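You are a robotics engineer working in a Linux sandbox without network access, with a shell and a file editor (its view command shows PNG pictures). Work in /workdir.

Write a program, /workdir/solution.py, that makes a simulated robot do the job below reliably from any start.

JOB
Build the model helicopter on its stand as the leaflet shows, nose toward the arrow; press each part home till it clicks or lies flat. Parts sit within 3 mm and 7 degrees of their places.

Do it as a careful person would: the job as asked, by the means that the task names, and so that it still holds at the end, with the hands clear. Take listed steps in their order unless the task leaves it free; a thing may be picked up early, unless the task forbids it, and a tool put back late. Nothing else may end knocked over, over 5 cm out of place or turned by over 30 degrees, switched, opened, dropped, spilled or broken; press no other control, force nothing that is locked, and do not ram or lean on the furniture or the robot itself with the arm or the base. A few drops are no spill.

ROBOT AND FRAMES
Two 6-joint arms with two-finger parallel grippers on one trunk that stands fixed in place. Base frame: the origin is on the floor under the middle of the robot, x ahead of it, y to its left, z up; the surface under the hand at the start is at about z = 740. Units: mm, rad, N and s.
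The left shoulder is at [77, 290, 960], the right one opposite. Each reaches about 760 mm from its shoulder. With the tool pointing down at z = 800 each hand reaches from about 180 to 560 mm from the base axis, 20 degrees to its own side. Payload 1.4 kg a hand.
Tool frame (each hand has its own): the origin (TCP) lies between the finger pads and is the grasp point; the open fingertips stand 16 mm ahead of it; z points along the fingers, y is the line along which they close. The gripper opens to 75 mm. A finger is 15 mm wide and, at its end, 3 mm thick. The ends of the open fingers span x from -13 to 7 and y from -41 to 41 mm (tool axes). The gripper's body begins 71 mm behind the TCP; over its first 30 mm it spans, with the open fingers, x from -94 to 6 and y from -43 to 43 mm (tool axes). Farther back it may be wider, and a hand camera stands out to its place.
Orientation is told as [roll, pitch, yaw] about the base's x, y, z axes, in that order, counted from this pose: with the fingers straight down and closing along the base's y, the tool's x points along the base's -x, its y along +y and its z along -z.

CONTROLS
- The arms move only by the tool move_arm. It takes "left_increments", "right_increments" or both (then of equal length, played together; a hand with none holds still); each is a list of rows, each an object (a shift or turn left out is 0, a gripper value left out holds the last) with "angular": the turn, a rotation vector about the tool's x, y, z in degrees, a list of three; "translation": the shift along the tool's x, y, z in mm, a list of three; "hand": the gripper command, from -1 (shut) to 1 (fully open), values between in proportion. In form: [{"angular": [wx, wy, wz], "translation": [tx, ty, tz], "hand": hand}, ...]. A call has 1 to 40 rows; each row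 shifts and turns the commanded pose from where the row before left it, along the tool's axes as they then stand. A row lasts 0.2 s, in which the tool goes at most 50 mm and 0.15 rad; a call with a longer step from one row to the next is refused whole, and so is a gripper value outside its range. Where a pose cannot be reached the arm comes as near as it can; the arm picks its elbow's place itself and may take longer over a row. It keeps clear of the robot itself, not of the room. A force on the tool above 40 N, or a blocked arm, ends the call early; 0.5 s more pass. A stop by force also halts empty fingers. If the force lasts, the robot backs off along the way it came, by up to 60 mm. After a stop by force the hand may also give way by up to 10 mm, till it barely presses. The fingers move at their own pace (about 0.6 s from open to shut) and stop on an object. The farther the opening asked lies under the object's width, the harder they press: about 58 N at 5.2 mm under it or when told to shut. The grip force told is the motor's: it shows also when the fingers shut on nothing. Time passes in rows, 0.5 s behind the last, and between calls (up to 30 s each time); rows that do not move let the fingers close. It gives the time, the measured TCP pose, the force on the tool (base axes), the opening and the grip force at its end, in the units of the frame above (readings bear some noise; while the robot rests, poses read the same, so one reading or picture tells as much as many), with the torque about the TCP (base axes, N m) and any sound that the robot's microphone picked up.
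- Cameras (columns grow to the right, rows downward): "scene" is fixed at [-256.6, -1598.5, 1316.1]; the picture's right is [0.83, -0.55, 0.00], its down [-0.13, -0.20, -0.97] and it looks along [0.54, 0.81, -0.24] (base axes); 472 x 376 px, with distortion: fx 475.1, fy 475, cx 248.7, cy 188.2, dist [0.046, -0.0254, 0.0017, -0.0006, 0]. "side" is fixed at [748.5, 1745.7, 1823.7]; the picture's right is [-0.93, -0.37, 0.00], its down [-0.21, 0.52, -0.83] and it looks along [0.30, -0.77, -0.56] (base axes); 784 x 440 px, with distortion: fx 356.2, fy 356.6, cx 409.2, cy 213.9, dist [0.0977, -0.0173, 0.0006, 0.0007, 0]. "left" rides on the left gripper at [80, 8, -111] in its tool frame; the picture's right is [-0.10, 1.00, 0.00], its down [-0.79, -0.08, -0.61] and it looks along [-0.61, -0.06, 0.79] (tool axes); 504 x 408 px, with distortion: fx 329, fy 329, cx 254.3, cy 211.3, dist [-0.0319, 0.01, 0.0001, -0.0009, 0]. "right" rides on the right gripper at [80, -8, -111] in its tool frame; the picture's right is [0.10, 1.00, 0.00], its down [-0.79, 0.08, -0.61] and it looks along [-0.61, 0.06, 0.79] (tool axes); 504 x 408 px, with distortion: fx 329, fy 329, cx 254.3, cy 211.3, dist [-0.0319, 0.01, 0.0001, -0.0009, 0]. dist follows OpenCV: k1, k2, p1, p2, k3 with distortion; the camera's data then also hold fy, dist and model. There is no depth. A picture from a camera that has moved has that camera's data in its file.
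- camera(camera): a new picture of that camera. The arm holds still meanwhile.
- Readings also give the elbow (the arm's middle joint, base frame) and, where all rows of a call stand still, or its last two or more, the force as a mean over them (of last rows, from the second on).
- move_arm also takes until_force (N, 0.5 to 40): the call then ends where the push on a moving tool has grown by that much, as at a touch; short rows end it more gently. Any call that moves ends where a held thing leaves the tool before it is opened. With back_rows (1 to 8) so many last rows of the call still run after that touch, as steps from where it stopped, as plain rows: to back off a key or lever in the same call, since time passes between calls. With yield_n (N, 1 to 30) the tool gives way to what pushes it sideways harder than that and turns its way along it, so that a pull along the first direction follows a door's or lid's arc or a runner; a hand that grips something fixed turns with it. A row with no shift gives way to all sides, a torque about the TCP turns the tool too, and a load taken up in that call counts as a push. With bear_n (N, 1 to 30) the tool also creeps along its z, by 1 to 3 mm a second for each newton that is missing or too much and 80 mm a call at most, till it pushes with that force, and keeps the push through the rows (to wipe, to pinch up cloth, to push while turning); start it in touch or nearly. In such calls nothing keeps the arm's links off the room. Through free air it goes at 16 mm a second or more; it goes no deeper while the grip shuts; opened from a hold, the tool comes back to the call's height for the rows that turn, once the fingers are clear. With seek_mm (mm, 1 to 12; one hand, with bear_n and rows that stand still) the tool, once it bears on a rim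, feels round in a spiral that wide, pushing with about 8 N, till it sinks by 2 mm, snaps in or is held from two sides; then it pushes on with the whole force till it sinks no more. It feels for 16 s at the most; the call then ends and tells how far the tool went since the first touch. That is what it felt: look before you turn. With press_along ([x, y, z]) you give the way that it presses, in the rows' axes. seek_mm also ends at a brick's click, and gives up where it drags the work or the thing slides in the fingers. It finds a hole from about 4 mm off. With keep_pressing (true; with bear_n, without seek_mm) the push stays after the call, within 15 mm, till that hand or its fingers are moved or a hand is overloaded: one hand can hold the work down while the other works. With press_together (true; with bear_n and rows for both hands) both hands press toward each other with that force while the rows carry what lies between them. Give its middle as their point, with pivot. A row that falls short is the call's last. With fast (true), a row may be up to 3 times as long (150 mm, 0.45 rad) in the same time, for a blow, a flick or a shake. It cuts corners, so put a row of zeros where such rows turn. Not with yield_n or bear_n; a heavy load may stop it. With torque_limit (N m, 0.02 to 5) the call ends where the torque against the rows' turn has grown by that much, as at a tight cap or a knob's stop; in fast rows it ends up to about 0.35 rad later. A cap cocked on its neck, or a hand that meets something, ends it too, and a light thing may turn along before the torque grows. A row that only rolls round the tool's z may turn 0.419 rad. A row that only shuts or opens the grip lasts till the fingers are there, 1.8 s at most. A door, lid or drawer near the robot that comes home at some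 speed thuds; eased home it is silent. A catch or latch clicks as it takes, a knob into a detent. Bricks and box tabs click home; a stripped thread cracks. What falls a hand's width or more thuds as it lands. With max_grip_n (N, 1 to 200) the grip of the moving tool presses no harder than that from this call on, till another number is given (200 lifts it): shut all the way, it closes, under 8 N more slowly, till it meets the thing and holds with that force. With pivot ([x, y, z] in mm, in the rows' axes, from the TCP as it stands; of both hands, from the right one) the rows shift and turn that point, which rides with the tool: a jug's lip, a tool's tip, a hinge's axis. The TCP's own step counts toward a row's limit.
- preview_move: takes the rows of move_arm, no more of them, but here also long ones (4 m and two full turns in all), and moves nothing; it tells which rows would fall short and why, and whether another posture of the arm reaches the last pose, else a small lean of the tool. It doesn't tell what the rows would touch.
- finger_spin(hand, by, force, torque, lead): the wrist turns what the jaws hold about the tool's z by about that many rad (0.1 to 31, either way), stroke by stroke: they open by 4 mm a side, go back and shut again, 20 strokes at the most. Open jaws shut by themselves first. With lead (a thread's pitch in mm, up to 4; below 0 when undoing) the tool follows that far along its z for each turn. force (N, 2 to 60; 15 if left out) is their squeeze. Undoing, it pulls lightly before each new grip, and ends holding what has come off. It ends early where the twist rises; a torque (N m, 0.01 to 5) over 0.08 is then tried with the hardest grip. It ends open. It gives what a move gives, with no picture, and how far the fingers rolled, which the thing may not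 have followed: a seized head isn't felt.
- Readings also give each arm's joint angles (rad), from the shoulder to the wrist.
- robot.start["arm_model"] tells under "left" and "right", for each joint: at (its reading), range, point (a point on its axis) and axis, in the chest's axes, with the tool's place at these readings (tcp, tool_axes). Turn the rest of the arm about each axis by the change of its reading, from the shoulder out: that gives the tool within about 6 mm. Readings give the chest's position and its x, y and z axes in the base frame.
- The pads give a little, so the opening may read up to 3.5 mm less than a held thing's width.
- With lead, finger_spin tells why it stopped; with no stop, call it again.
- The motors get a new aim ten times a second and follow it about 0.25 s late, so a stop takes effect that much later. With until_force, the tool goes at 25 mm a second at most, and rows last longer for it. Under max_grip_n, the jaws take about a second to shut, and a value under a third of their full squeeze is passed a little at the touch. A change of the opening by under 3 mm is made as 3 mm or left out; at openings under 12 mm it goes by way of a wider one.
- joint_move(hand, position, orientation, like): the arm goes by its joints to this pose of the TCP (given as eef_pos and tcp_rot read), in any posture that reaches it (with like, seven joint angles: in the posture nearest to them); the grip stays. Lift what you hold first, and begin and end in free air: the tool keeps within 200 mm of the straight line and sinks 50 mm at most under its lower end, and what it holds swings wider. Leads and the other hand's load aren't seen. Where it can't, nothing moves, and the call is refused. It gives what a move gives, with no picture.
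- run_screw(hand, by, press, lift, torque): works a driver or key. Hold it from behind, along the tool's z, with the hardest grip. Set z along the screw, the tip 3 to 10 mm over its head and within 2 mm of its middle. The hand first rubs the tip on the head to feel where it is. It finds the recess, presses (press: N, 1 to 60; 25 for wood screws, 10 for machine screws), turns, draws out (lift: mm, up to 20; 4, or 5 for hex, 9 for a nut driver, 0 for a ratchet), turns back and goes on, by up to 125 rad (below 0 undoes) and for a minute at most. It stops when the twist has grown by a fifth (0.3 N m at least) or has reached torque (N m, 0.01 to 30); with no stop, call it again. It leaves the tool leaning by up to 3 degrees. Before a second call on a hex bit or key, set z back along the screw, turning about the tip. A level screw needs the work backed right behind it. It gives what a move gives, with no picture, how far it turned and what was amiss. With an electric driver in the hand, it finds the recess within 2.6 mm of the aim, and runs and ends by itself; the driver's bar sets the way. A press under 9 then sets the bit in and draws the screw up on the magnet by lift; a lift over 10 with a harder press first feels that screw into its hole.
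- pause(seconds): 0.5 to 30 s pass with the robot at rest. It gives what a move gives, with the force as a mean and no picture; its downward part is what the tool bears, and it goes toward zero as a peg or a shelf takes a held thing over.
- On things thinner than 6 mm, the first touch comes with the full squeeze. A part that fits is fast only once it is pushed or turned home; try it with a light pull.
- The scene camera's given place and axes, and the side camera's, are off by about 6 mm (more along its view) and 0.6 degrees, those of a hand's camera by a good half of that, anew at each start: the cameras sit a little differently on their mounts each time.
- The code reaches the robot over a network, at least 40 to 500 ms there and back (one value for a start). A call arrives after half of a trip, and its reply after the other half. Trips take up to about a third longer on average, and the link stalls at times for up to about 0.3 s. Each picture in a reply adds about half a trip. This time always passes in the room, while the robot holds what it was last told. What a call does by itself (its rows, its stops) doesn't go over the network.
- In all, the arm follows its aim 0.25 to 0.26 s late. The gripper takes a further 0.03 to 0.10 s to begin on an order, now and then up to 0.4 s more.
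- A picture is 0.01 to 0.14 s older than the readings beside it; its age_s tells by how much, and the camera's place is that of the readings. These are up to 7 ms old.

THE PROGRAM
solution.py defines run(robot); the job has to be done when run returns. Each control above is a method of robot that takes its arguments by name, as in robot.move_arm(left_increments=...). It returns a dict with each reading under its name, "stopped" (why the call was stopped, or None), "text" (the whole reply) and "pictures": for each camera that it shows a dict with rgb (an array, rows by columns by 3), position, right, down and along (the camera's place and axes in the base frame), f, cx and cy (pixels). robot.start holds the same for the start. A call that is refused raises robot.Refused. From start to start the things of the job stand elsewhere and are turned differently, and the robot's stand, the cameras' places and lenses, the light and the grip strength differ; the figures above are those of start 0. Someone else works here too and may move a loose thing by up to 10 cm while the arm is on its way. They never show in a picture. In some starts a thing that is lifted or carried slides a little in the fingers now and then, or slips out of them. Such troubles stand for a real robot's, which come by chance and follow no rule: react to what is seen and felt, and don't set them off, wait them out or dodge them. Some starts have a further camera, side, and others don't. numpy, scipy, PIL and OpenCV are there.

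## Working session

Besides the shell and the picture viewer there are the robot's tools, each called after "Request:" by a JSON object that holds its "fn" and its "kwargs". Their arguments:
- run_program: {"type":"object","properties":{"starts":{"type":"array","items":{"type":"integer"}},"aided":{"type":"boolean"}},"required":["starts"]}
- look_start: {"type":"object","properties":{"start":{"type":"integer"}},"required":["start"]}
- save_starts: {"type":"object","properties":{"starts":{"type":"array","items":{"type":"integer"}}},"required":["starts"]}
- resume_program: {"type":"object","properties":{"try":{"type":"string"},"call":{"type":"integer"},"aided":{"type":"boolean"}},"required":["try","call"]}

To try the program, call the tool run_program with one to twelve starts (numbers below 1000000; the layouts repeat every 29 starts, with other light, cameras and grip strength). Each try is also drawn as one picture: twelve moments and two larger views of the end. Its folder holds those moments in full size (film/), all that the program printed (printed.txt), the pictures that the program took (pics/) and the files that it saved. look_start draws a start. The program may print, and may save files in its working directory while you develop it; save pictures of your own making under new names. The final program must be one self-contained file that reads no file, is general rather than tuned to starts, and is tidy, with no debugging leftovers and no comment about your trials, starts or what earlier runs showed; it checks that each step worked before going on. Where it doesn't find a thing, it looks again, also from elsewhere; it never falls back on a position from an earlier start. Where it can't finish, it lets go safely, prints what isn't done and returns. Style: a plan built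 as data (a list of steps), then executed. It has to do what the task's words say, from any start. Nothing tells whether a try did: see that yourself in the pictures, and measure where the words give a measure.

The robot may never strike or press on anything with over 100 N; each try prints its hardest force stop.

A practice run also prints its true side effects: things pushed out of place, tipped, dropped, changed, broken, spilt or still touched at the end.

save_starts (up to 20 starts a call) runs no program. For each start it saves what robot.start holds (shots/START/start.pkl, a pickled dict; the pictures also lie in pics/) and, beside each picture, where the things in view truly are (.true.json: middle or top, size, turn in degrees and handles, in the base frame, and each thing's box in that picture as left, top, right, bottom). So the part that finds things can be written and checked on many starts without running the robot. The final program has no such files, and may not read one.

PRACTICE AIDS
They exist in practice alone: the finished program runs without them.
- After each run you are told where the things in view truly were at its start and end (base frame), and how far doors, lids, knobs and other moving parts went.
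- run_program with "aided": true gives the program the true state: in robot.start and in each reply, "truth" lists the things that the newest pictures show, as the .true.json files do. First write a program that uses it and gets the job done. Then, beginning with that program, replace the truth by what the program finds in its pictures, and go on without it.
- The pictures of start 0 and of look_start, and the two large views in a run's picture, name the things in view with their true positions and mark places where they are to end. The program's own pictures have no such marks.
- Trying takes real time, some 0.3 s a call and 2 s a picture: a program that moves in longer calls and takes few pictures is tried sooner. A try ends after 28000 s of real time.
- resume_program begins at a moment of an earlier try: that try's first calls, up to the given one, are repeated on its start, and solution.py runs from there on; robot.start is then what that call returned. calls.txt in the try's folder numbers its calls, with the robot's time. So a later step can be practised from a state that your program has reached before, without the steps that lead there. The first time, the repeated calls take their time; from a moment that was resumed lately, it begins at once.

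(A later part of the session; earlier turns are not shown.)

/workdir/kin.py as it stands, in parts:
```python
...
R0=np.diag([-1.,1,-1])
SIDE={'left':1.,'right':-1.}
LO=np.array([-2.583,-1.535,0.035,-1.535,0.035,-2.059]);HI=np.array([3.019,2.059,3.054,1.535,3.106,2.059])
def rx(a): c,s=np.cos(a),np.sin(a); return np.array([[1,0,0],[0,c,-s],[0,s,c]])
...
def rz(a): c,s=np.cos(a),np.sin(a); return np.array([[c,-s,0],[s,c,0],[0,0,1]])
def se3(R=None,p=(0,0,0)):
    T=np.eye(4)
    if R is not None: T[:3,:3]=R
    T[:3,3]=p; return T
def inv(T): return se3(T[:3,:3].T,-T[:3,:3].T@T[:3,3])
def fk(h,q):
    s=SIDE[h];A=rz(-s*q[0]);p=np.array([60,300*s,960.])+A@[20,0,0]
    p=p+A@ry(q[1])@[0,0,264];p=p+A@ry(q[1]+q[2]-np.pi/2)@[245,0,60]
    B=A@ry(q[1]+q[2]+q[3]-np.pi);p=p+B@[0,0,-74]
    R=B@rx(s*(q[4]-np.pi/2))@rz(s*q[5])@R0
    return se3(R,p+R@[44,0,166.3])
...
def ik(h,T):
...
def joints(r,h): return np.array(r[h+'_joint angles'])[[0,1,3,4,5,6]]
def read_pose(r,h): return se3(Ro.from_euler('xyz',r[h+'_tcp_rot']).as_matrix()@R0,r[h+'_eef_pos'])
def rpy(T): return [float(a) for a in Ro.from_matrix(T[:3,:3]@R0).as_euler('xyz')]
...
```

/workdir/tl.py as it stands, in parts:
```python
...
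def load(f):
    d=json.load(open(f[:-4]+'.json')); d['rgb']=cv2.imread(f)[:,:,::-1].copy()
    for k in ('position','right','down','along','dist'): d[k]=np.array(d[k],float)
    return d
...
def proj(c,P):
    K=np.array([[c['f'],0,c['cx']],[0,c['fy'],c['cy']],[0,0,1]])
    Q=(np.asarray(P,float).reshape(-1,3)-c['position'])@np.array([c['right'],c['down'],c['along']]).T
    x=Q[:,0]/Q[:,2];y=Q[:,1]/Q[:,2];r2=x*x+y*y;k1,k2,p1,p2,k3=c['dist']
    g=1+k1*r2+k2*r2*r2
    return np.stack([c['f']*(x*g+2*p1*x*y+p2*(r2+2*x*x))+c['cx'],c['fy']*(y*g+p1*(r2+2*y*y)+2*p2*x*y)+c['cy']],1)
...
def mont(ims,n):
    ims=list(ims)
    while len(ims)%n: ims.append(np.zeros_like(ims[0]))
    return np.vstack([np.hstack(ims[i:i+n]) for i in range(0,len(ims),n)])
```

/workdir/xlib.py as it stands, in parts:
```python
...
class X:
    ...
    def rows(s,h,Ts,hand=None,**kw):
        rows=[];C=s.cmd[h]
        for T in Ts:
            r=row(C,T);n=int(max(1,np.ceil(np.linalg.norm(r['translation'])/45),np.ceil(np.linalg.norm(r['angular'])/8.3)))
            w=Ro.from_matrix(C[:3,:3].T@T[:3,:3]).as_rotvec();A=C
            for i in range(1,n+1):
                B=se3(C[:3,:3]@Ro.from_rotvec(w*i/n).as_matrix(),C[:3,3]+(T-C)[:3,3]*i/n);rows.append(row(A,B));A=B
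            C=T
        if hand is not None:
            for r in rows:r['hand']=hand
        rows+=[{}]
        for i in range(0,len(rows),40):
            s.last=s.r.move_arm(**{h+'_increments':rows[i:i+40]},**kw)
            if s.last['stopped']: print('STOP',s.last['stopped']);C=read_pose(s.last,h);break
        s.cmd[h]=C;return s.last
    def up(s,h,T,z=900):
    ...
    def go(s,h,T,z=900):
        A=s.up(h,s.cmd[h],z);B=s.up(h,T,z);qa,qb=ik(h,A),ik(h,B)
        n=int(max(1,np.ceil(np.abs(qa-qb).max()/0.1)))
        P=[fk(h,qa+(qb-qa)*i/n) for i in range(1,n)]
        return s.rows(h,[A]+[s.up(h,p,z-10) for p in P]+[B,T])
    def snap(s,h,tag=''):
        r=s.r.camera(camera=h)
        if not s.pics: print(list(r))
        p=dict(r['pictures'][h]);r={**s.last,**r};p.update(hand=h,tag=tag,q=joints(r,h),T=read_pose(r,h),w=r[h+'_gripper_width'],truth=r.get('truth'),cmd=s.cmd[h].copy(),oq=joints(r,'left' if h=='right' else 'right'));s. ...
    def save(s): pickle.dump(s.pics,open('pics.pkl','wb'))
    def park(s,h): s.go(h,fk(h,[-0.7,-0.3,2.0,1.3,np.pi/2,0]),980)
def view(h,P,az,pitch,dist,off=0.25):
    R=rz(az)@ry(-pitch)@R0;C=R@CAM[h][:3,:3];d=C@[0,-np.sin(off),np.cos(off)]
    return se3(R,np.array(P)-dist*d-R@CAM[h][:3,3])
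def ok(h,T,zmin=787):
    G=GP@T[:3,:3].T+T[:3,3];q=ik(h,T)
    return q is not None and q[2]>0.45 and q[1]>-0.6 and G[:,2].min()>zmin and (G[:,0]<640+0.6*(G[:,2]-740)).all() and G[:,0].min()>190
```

View /workdir/v/a.png

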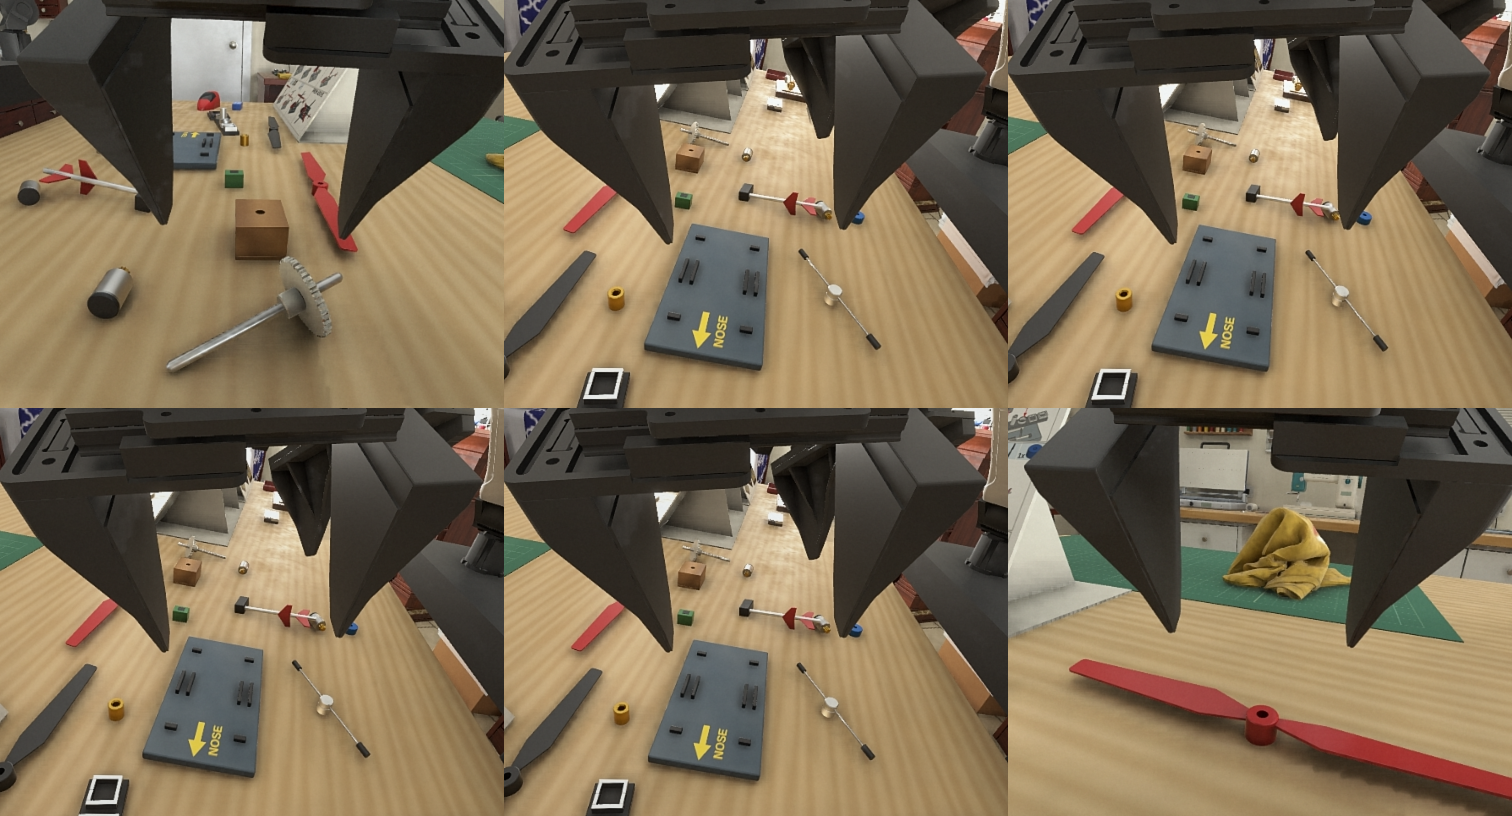

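```bash
cd /workdir; python3 - <<'E'
s=open('kin.py').read()
s=s.replace("LO=np.array([-2.583,-1.535,0.035,-1.535,0.035,-2.059]);HI=np.array([3.019,2.059,3.054,1.535,3.106,2.059])","LO=np.array([-2.583,-1.535,0.35,-1.48,0.1,-2.03]);HI=np.array([3.019,2.0,3.0,1.48,3.0,2.03])")
open('kin.py','w').write(s)
s=open('xlib.py').read()
s=s.replace("        s.cmd[h]=C;return s.last","""        if np.linalg.norm((read_pose(s.last,h)-C)[:3,3])>15:
            print('SHORT',s.last['text'][:300],[k for k in s.last]);C=read_pose(s.last,h);s.last=s.r.joint_move(hand=h,position=list(C[:3,3]),orientation=rpy(C))
        s.cmd[h]=C;return s.last""")
s=s.replace("qa,qb=ik(h,A),ik(h,B)","qa,qb=ik(h,A),ik(h,B)\n        if qa is None: qa=joints(s.last,h)")
open('xlib.py','w').write(s)
E
cat > e2.py <<'E'
def run(robot):
    x=X(robot)
    P={'left':dict(framef=(518,260,758),lower=(628,119,747),canopy=(473,423,761),batt=(559,420,749),spacer=(568,37,749))}
    for h in P:
        x.park('left' if h=='right' else 'right')
        for n,p in P[h].items():
            a0=np.arctan2(p[1]-300*SIDE[h],p[0]-60)
            for az,pt in ((-1.6,0.6),(-1.0,0.3),(-0.5,-0.1),(0,0.7),(0,0.3),(0.7,0.1),(1.1,0.5),(1.7,0.65)):
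                for d in range(130,300,10):
                    T=view(h,p,a0+az,pt,d)
                    if ok(h,T): x.go(h,T,860);x.snap(h,n);break
    x.go('left',se3(rz(-0.6)@R0,[400,200,900]))
    x.go('right',se3(R0,[400,-90,900]))
    for ya in (0,0.8,1.9):
        x.rows('right',[se3(rz(ya)@R0,[400,-90,900])])
        T=view('left',[430,-90,970],-1.45,1.2,330,0.2);print(ik('left',T))
        x.rows('left',[T]);x.snap('left','grip')
    for w in (0.5,0,-0.5,-0.8,-1):
        x.rows('right',[x.cmd['right']]*4,hand=w);x.snap('right','fing');print(w,x.last['right_gripper_width'],x.last['right_grasp_force'])
    x.snap('left','grip')
    x.save()
E
cat kin.py xlib.py e2.py > solution.py; python3 -c "
exec(open('solution.py').read())
T=view('left',[430,-90,970],-1.45,1.2,330,0.2);print(ik('left',T),T)"
```

```text
[ 0.16685118  0.14873897  1.99841625  0.36404749  0.46517014 -0.88609579] [[-4.36651129e-02  9.92712991e-01  1.12313291e-01  4.12884585e+02]
 [ 3.59717250e-01  1.20502769e-01 -9.25247309e-01  1.05349251e+02]
 [-9.32039086e-01  0.00000000e+00 -3.62357754e-01  9.76826622e+02]
 [ 0.00000000e+00  0.00000000e+00  0.00000000e+00  1.00000000e+00]]
```

Request:
{"fn": "run_program", "kwargs": {"starts": [0], "aided": true}}

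```text
start 0: the program ran to its end; ended at 123 s after 73 calls; force stops 0; side effects: none; picture: runs/010_start0/film.png
truly, at the start (base frame, mm): building stand middle [475.0, -10.0, 749.0], turned -90.0 degrees; flight battery middle [559.0, 420.0, 749.0], turned -98.0 degrees; swashplate middle [281.0, -204.0, 746.0], turned 137.0 degrees; lower rotor middle [628.0, 119.0, 747.0], turned -93.0 degrees; rotor spacer middle [568.0, 37.0, 749.0], turned -140.0 degrees; upper rotor middle [649.0, -174.0, 747.0], turned -93.0 degrees; landing gear middle [357.0, 197.0, 757.0], turned 132.0 degrees; helicopter frame middle [526.0, 211.0, 758.0], turned -80.0 degrees; motor middle [346.0, -267.0, 749.0], turned 82.0 degrees; motor middle [475.0, -350.0, 749.0], turned 86.0 degrees; main shaft middle [566.0, -383.0, 756.0], turned 164.0 degrees; receiver middle [551.0, -151.0, 749.0], turned 91.0 degrees; tail boom middle [410.0, -190.0, 757.0], turned 169.0 degrees; canopy middle [473.0, 423.0, 761.0], turned 73.0 degrees; flybar middle [346.0, -20.0, 749.0], turned 119.0 degrees; shaft block middle [572.0, -280.0, 755.0], turned -90.0 degrees
truly, at the end (base frame, mm): building stand middle [475.0, -10.0, 749.0], turned -90.0 degrees; flight battery middle [559.0, 420.0, 749.0], turned -98.0 degrees; swashplate middle [281.0, -204.0, 746.0], turned 137.0 degrees; lower rotor middle [628.0, 119.0, 747.0], turned -93.0 degrees; rotor spacer middle [568.0, 37.0, 749.0], turned -140.0 degrees; upper rotor middle [649.0, -174.0, 747.0], turned -93.0 degrees; landing gear middle [357.0, 197.0, 757.0], turned 132.0 degrees; helicopter frame middle [526.0, 211.0, 758.0], turned -80.0 degrees; motor middle [346.0, -267.0, 749.0], turned 82.0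 degrees; motor middle [475.0, -350.0, 749.0], turned 86.0 degrees; main shaft middle [566.0, -383.0, 756.0], turned 164.0 degrees; receiver middle [551.0, -151.0, 749.0], turned 91.0 degrees; tail boom middle [410.0, -190.0, 757.0], turned 169.0 degrees; canopy middle [515.0, 450.0, 762.0], turned 82.0 degrees; flybar middle [346.0, -20.0, 749.0], turned 119.0 degrees; shaft block middle [572.0, -280.0, 755.0], turned -90.0 degrees
['stopped', 'text', 'taken', 'truth', 'pictures']
[ 0.16685118  0.14873897  1.99841625  0.36404749  0.46517014 -0.88609579]
[ 0.16685118  0.14873897  1.99841625  0.36404749  0.46517014 -0.88609579]
[ 0.16685118  0.14873897  1.99841625  0.36404749  0.46517014 -0.88609579]
0.5 55.9 0.1
0 38.0 0.0
-0.5 19.0 0.1
-0.8 8.0 0.1
-1 0.0 44.5
```

```bash
cd /workdir; d=$(ls -d runs/*|tail -1); python3 -c "
from tl import *
import pickle
L=pickle.load(open('$d/pics.pkl','rb'))
print(' '.join(f'{i}:'+p['tag'] for i,p in enumerate(L)))
cv2.imwrite('v/a.png',mont([p['rgb'][::-1,::-1,::-1] for p in L if p['tag']=='grip']+[p['rgb'][::-1,::-1,::-1] for p in L if p['tag']=='fing'][2::2],3))
"
```

```text
0:framef 1:framef 2:framef 3:framef 4:framef 5:framef 6:framef 7:lower 8:lower 9:canopy 10:canopy 11:canopy 12:canopy 13:canopy 14:canopy 15:canopy 16:canopy 17:batt 18:batt 19:batt 20:batt 21:batt 22:spacer 23:spacer 24:spacer 25:grip 26:grip 27:grip 28:fing 29:fing 30:fing 31:fing 32:fing 33:grip
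```

View /workdir/v/a.png

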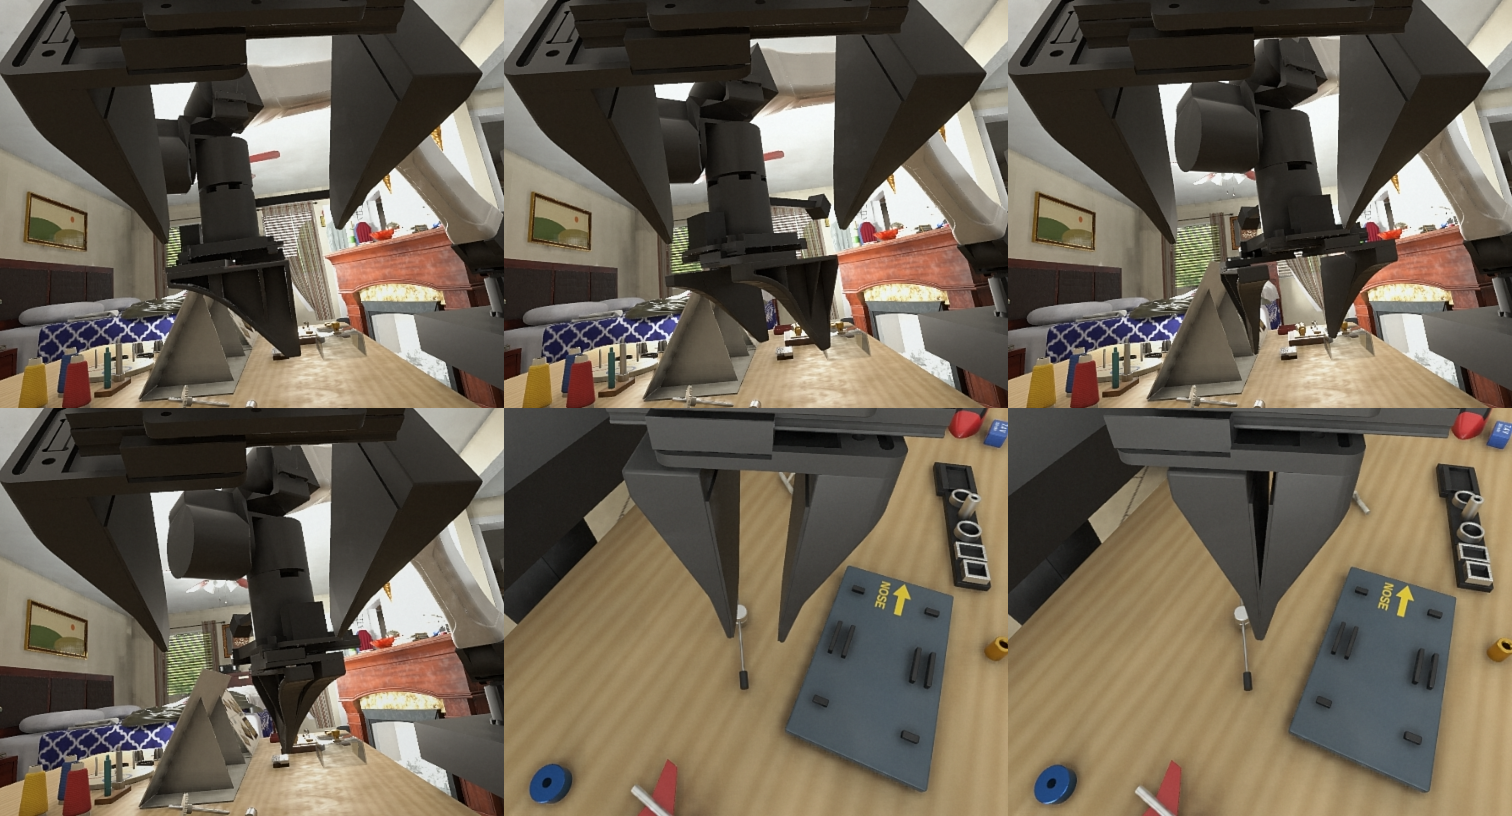

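```bash
cd /workdir; cat >> tl.py <<'E'
import pickle
def allpics():
    A=pickle.load(open('runs/009_start0/pics.pkl','rb'))[:52];B=pickle.load(open('runs/010_start0/pics.pkl','rb'))
    return A+B
def crop(p,x0,y0,w,h,k,label=''):
    im=cv2.resize(p['rgb'][::-1,::-1,::-1][y0:y0+h,x0:x0+w],None,fx=k,fy=k,interpolation=cv2.INTER_CUBIC)
    im=(255*(im/255.)**0.7).astype(np.uint8);cv2.putText(im,str(label),(5,20),0,.6,(0,0,0),2);return im
E
python3 -c "
from tl import *
L=allpics()
cv2.imwrite('v/a.png',mont([crop(L[i],102,190,300,218,1.68,i) for i in (41,42,44,45,46,48,53,55,57)],3))
cv2.imwrite('v/b.png',mont([crop(L[i],132,200,240,180,1.6,i) for i in (61,63,64,66,7,8,10,11,12,14,15,17,31,33,59,60)],4))
"
```

```text
(no output)
```

View /workdir/v/a.png

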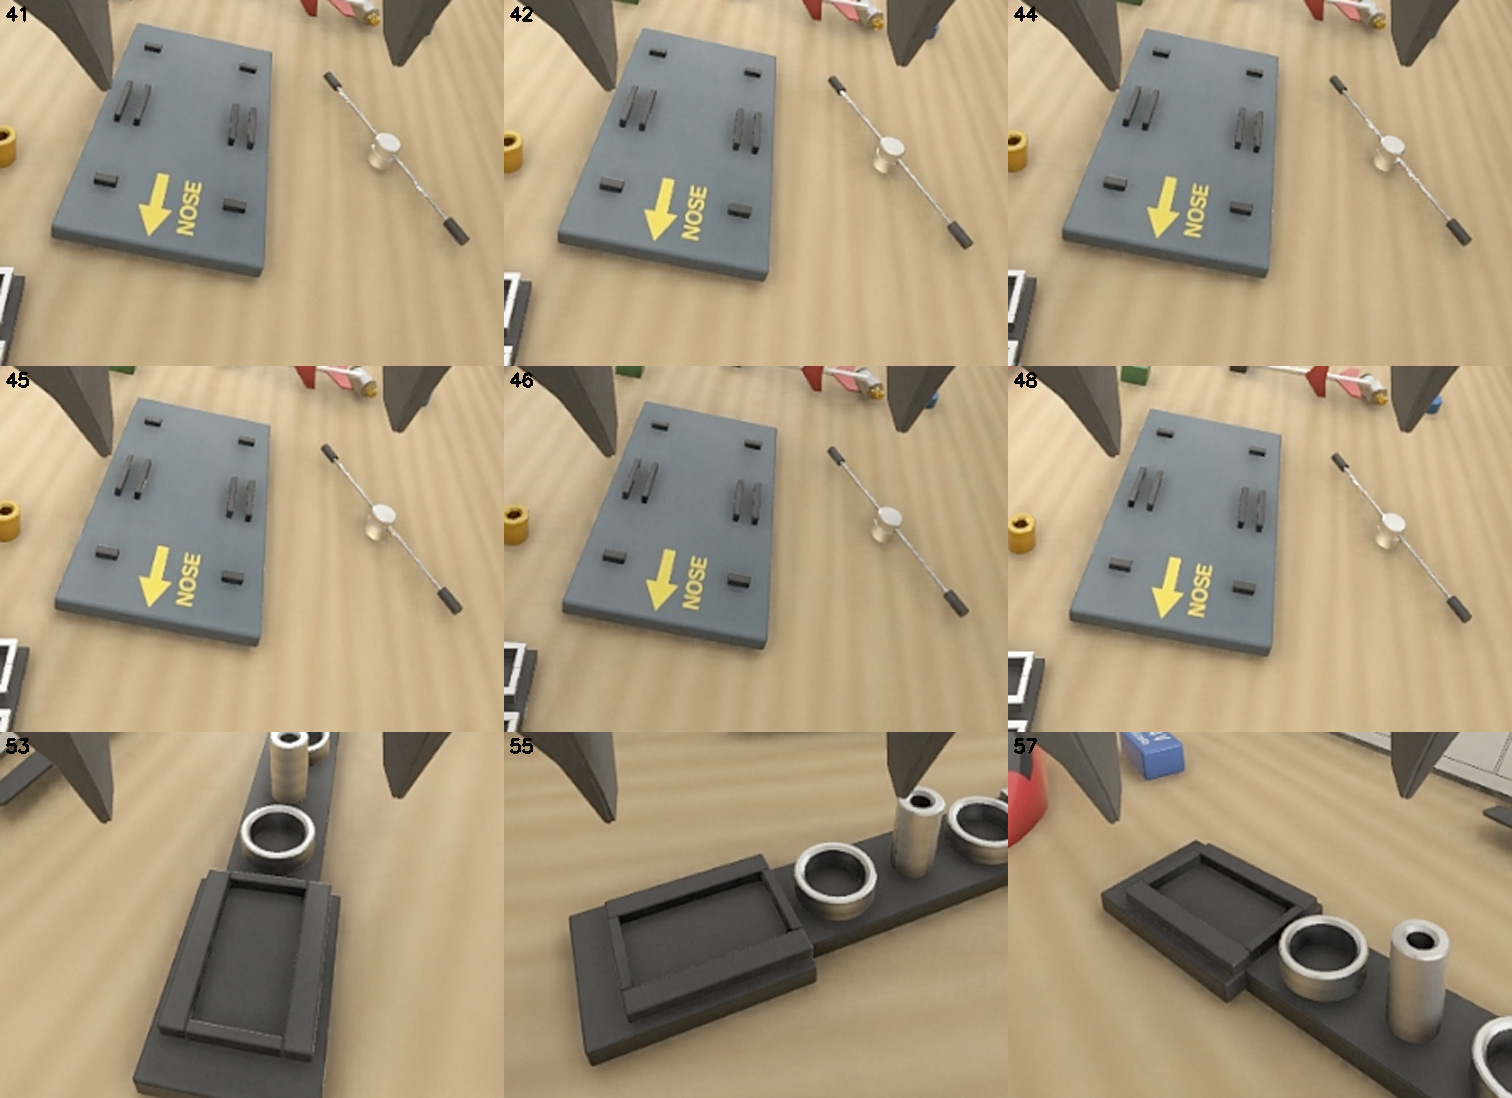

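View /workdir/v/b.png

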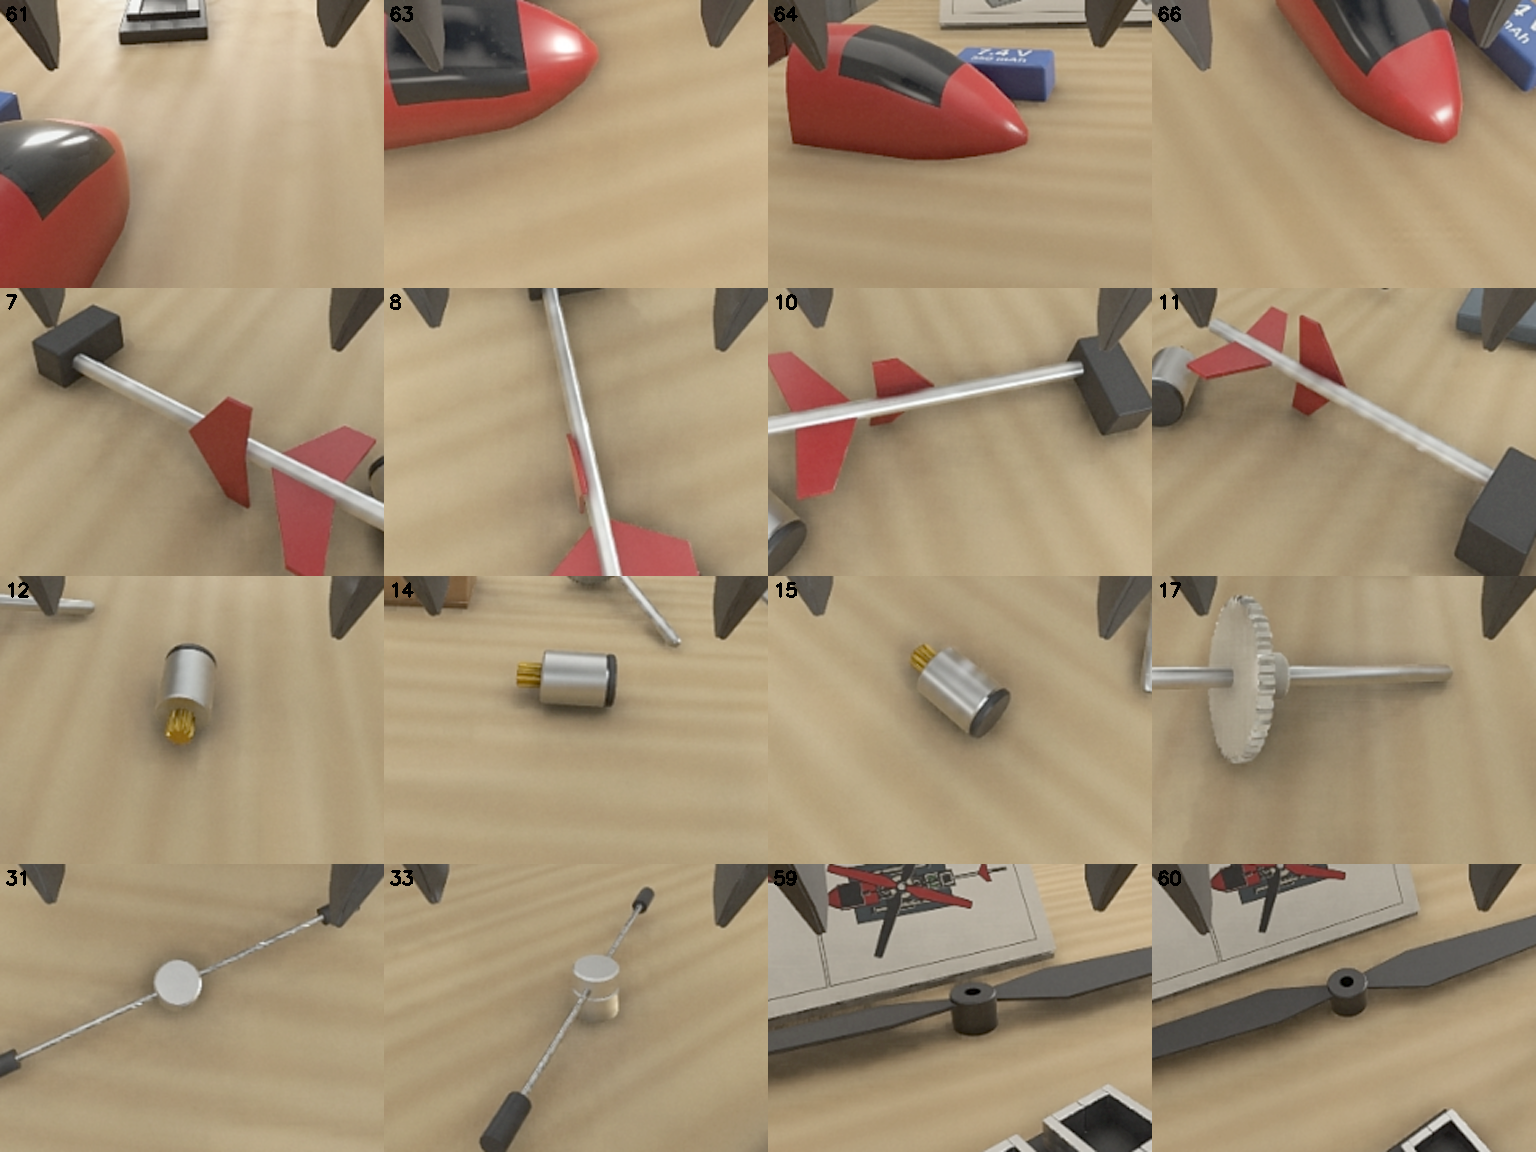

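```bash
cd /workdir; cat > e2.py <<'E'
def run(robot):
    x=X(robot)
    P={'left':dict(gear=(357,197,757),frameb=(535,160,758),stand=(475,10,749),canopy=(473,423,761))}
    for h in P:
        x.park('left' if h=='right' else 'right')
        for n,p in P[h].items():
            a0=np.arctan2(p[1]-300*SIDE[h],p[0]-60)
            for az,pt in ((-1.8,0.75),(-1.0,0.3),(-0.5,-0.2),(0,0.8),(0,0.3),(0.7,0.1),(1.1,0.5),(1.9,0.75)):
                if n=='canopy': p=[t['centre'] for t in x.pics[-1]['truth'] if t['name']=='canopy'] or [p]; p=p[0]
                for d in range(150,300,10):
                    T=view(h,p,a0+az,pt,d)
                    if ok(h,T,795): x.go(h,T,860);x.snap(h,n);break
    x.save()
E
cat kin.py xlib.py e2.py > solution.py
```

```text
(no output)
```

Request:
{"fn": "run_program", "kwargs": {"starts": [0], "aided": true}}

```text
start 0: the program ran to its end; ended at 75 s after 41 calls; force stops 0; side effects: none; picture: runs/011_start0/film.png
truly, at the start (base frame, mm): building stand middle [475.0, -10.0, 749.0], turned -90.0 degrees; flight battery middle [559.0, 420.0, 749.0], turned -98.0 degrees; swashplate middle [281.0, -204.0, 746.0], turned 137.0 degrees; lower rotor middle [628.0, 119.0, 747.0], turned -93.0 degrees; rotor spacer middle [568.0, 37.0, 749.0], turned -140.0 degrees; upper rotor middle [649.0, -174.0, 747.0], turned -93.0 degrees; landing gear middle [357.0, 197.0, 757.0], turned 132.0 degrees; helicopter frame middle [526.0, 211.0, 758.0], turned -80.0 degrees; motor middle [346.0, -267.0, 749.0], turned 82.0 degrees; motor middle [475.0, -350.0, 749.0], turned 86.0 degrees; main shaft middle [566.0, -383.0, 756.0], turned 164.0 degrees; receiver middle [551.0, -151.0, 749.0], turned 91.0 degrees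; tail boom middle [410.0, -190.0, 757.0], turned 169.0 degrees; canopy middle [473.0, 423.0, 761.0], turned 73.0 degrees; flybar middle [346.0, -20.0, 749.0], turned 119.0 degrees; shaft block middle [572.0, -280.0, 755.0], turned -90.0 degrees
truly, at the end (base frame, mm): building stand middle [475.0, -10.0, 749.0], turned -90.0 degrees; flight battery middle [559.0, 420.0, 749.0], turned -98.0 degrees; swashplate middle [281.0, -204.0, 746.0], turned 137.0 degrees; lower rotor middle [628.0, 119.0, 747.0], turned -93.0 degrees; upper rotor middle [649.0, -174.0, 747.0], turned -93.0 degrees; landing gear middle [357.0, 197.0, 757.0], turned 132.0 degrees; helicopter frame middle [526.0, 211.0, 758.0], turned -80.0 degrees; motor middle [346.0, -267.0, 749.0], turned 82.0 degrees; motor middle [475.0, -350.0, 749.0], turned 86.0 degrees; main shaft middle [566.0, -383.0, 756.0], turned 164.0 degrees; receiver middle [551.0, -151.0, 749.0], turned 91.0 degrees; tail boom middle [410.0, -190.0, 757.0], turned 169.0 degrees; canopy middle [473.0, 423.0, 761.0], turned 73.0 degrees; flybar middle [346.0, -20.0, 749.0], turned 119.0 degrees; helicopter leaflet middle [761.0, 270.0, 873.0], turned -90.0 degrees; dust cover middle [265.0, -750.0, 779.0], turned -90.0 degrees
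['stopped', 'text', 'taken', 'truth', 'pictures']
```

```bash
cd /workdir; python3 - <<'E'
s=open('tl.py').read()
s=s.replace("[:52];B=pickle.load(open('runs/010_start0/pics.pkl','rb'))\n    return A+B","[:40];B=pickle.load(open('runs/010_start0/pics.pkl','rb'))\n    return A+B+pickle.load(open('runs/011_start0/pics.pkl','rb'))")
open('tl.py','w').write(s)
from tl import *
L=allpics()
print(' '.join(f'{i}:'+p['tag'] for i,p in enumerate(L) if i>=40))
G=[i for i,p in enumerate(L) if p['tag']=='gear'];F=[i for i,p in enumerate(L) if p['tag']=='frameb'];C=[i for i,p in enumerate(L) if p['tag']=='canopy' and i>74]
cv2.imwrite('v/a.png',mont([crop(L[i],102,175,300,233,1.68,i) for i in (G[0],G[2],G[3],G[-1],F[0],F[2],C[0],C[2],C[-1])],3))
E
```

```text
40:framef 41:framef 42:framef 43:framef 44:framef 45:framef 46:framef 47:lower 48:lower 49:canopy 50:canopy 51:canopy 52:canopy 53:canopy 54:canopy 55:canopy 56:canopy 57:batt 58:batt 59:batt 60:batt 61:batt 62:spacer 63:spacer 64:spacer 65:grip 66:grip 67:grip 68:fing 69:fing 70:fing 71:fing 72:fing 73:grip 74:gear 75:gear 76:gear 77:gear 78:gear 79:frameb 80:frameb 81:frameb 82:frameb 83:frameb 84:stand 85:stand 86:stand 87:stand 88:stand 89:canopy 90:canopy 91:canopy 92:canopy 93:canopy
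```

View /workdir/v/a.png

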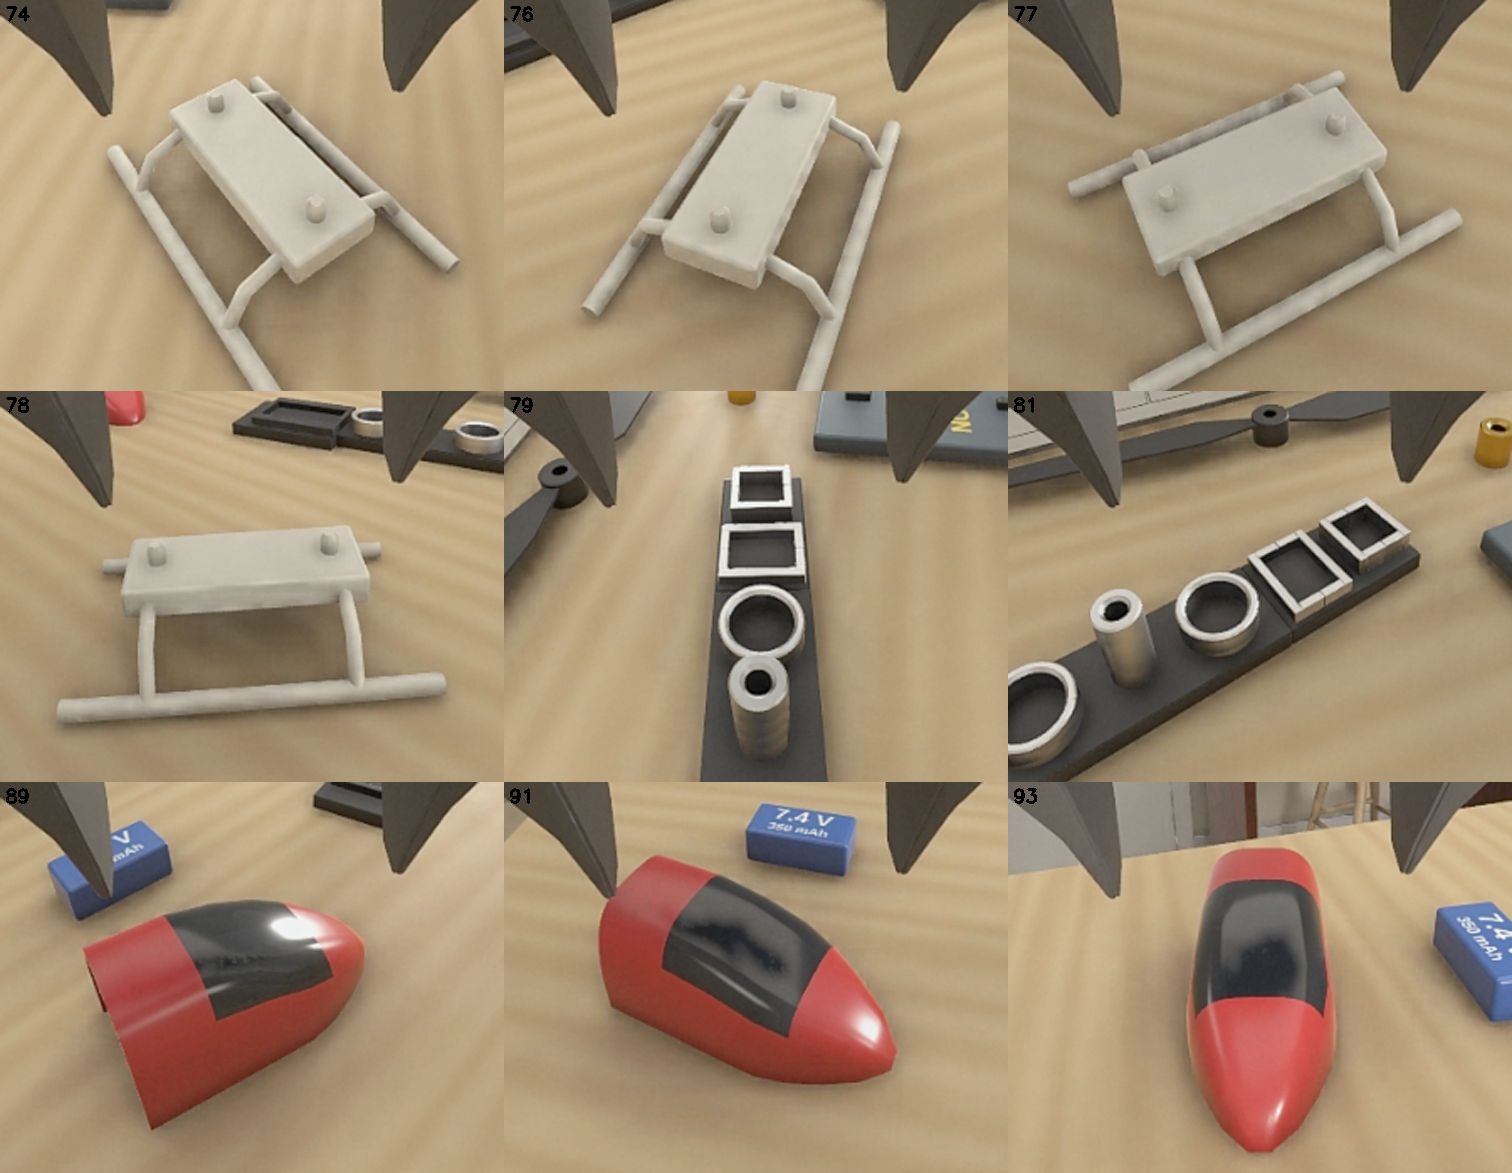

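```bash
cd /workdir
cat > cal0.py <<'E'
from tl import *
from kin import *
from scipy.optimize import least_squares
np.set_printoptions(precision=2,suppress=True,linewidth=200)
L=allpics()
def cyl(r,h): a=np.arange(24)*np.pi/12; return np.array([[r*np.cos(t),r*np.sin(t),z] for t in a for z in (0,h)])
def box(a,b,h): return np.array([[x*a/2,y*b/2,z] for x in (-1,1) for y in (-1,1) for z in (0,h)])
M={'building stand':box(180,104,12),'flight battery':box(45.5,23.5,18),'swashplate':cyl(12.5,12),'rotor spacer':cyl(7.5,18),'receiver':box(16,22,18),'shaft block':box(50,40,30)}
CAM={}
for h in SIDE:
    Ts=[inv(p['T'])@se3(np.array([p['right'],p['down'],p['along']]).T,p['position']) for p in L if p['hand']==h]
    R=Ro.from_matrix([t[:3,:3] for t in Ts]).mean();t=np.mean([t[:3,3] for t in Ts],0);CAM[h]=se3(R.as_matrix(),t)
    print(h,t,np.std([t[:3,3] for t in Ts],0),R.as_rotvec().round(4).tolist())
def setcam(p,C):
    c=dict(p);c['position']=C[:3,3];c['right'],c['down'],c['along']=C[:3,:3].T;return c
def grav(q):
    a=q[1];b=q[1]+q[2]-np.pi/2-0.24;c=q[1]+q[2]+q[3]-np.pi
    t4=-np.sin(c);t3=np.cos(b)+0.3*t4;t2=np.sin(a)+0.6*t3
    return np.array([0,t2,t3,t4,np.cos(c)*np.sin(q[4]-np.pi/2),0])
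for h in SIDE:
    obs=[]
    for p in L:
        if p['hand']!=h: continue
        for t in p['truth']:
            if t['name'] in M and 'box' in t:
                b=np.array(t['box'],float)
                if b[0]<2 or b[1]<2 or b[2]>501 or b[3]>405: continue
                obs.append((p,M[t['name']]@rz(np.radians(t['yaw'])).T+[t['centre'][0],t['centre'][1],740],b))
    def res(x):
        r=[]
        for p,V,b in obs:
            C=fk(h,p['q']+x[:6]+x[12:18]*grav(p['q']))@CAM[h]@se3(Ro.from_rotvec(x[6:9]).as_matrix(),x[9:12])
            uv=proj(setcam(p,C),V);r.append(np.r_[uv.min(0),uv.max(0)]-b+[.5,.5,-.5,-.5][0]*np.array([1,1,1,1]))
        return np.r_[np.ravel(r),x[6:9]/0.01,x[9:12]/4,x[12:]/0.05]
    x=np.zeros(18);print(h,len(obs),np.median(np.abs(res(x))))
    for fs in (5,1):
        x=least_squares(res,x,loss='cauchy',f_scale=fs,x_scale=[.01]*9+[3]*3+[.01]*6).x
    r=res(x);print(np.degrees(x[:6]),np.degrees(x[6:9]),x[9:12],np.degrees(x[12:]),np.percentile(np.abs(r),[50,70,80]),np.median(r[:len(obs)*4].reshape(-1,4),0))
    np.save(f'cal_{h}.npy',x)
E
python3 cal0.py
```

```text
left [  80.14    8.19 -110.76] [0.43 0.39 0.24] [-0.4959, -0.5483, 1.603]
right [  80.47   -7.82 -112.23] [0.62 0.61 0.31] [-0.5327, -0.4844, 1.4168]
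left 0 0.0
[0. 0. 0. 0. 0. 0.] [0. 0. 0.] [0. 0. 0.] [0. 0. 0. 0. 0. 0.] [0. 0. 0.] [nan nan nan nan]
right 0 0.0
[0. 0. 0. 0. 0. 0.] [0. 0. 0.] [0. 0. 0.] [0. 0. 0. 0. 0. 0.] [0. 0. 0.] [nan nan nan nan]
numpy/_core/fromnumeric.py:3860: RuntimeWarning: Mean of empty slice.
  return _methods._mean(a, axis=axis, dtype=dtype,
numpy/_core/_methods.py:136: RuntimeWarning: invalid value encountered in divide
  ret = um.true_divide(
```

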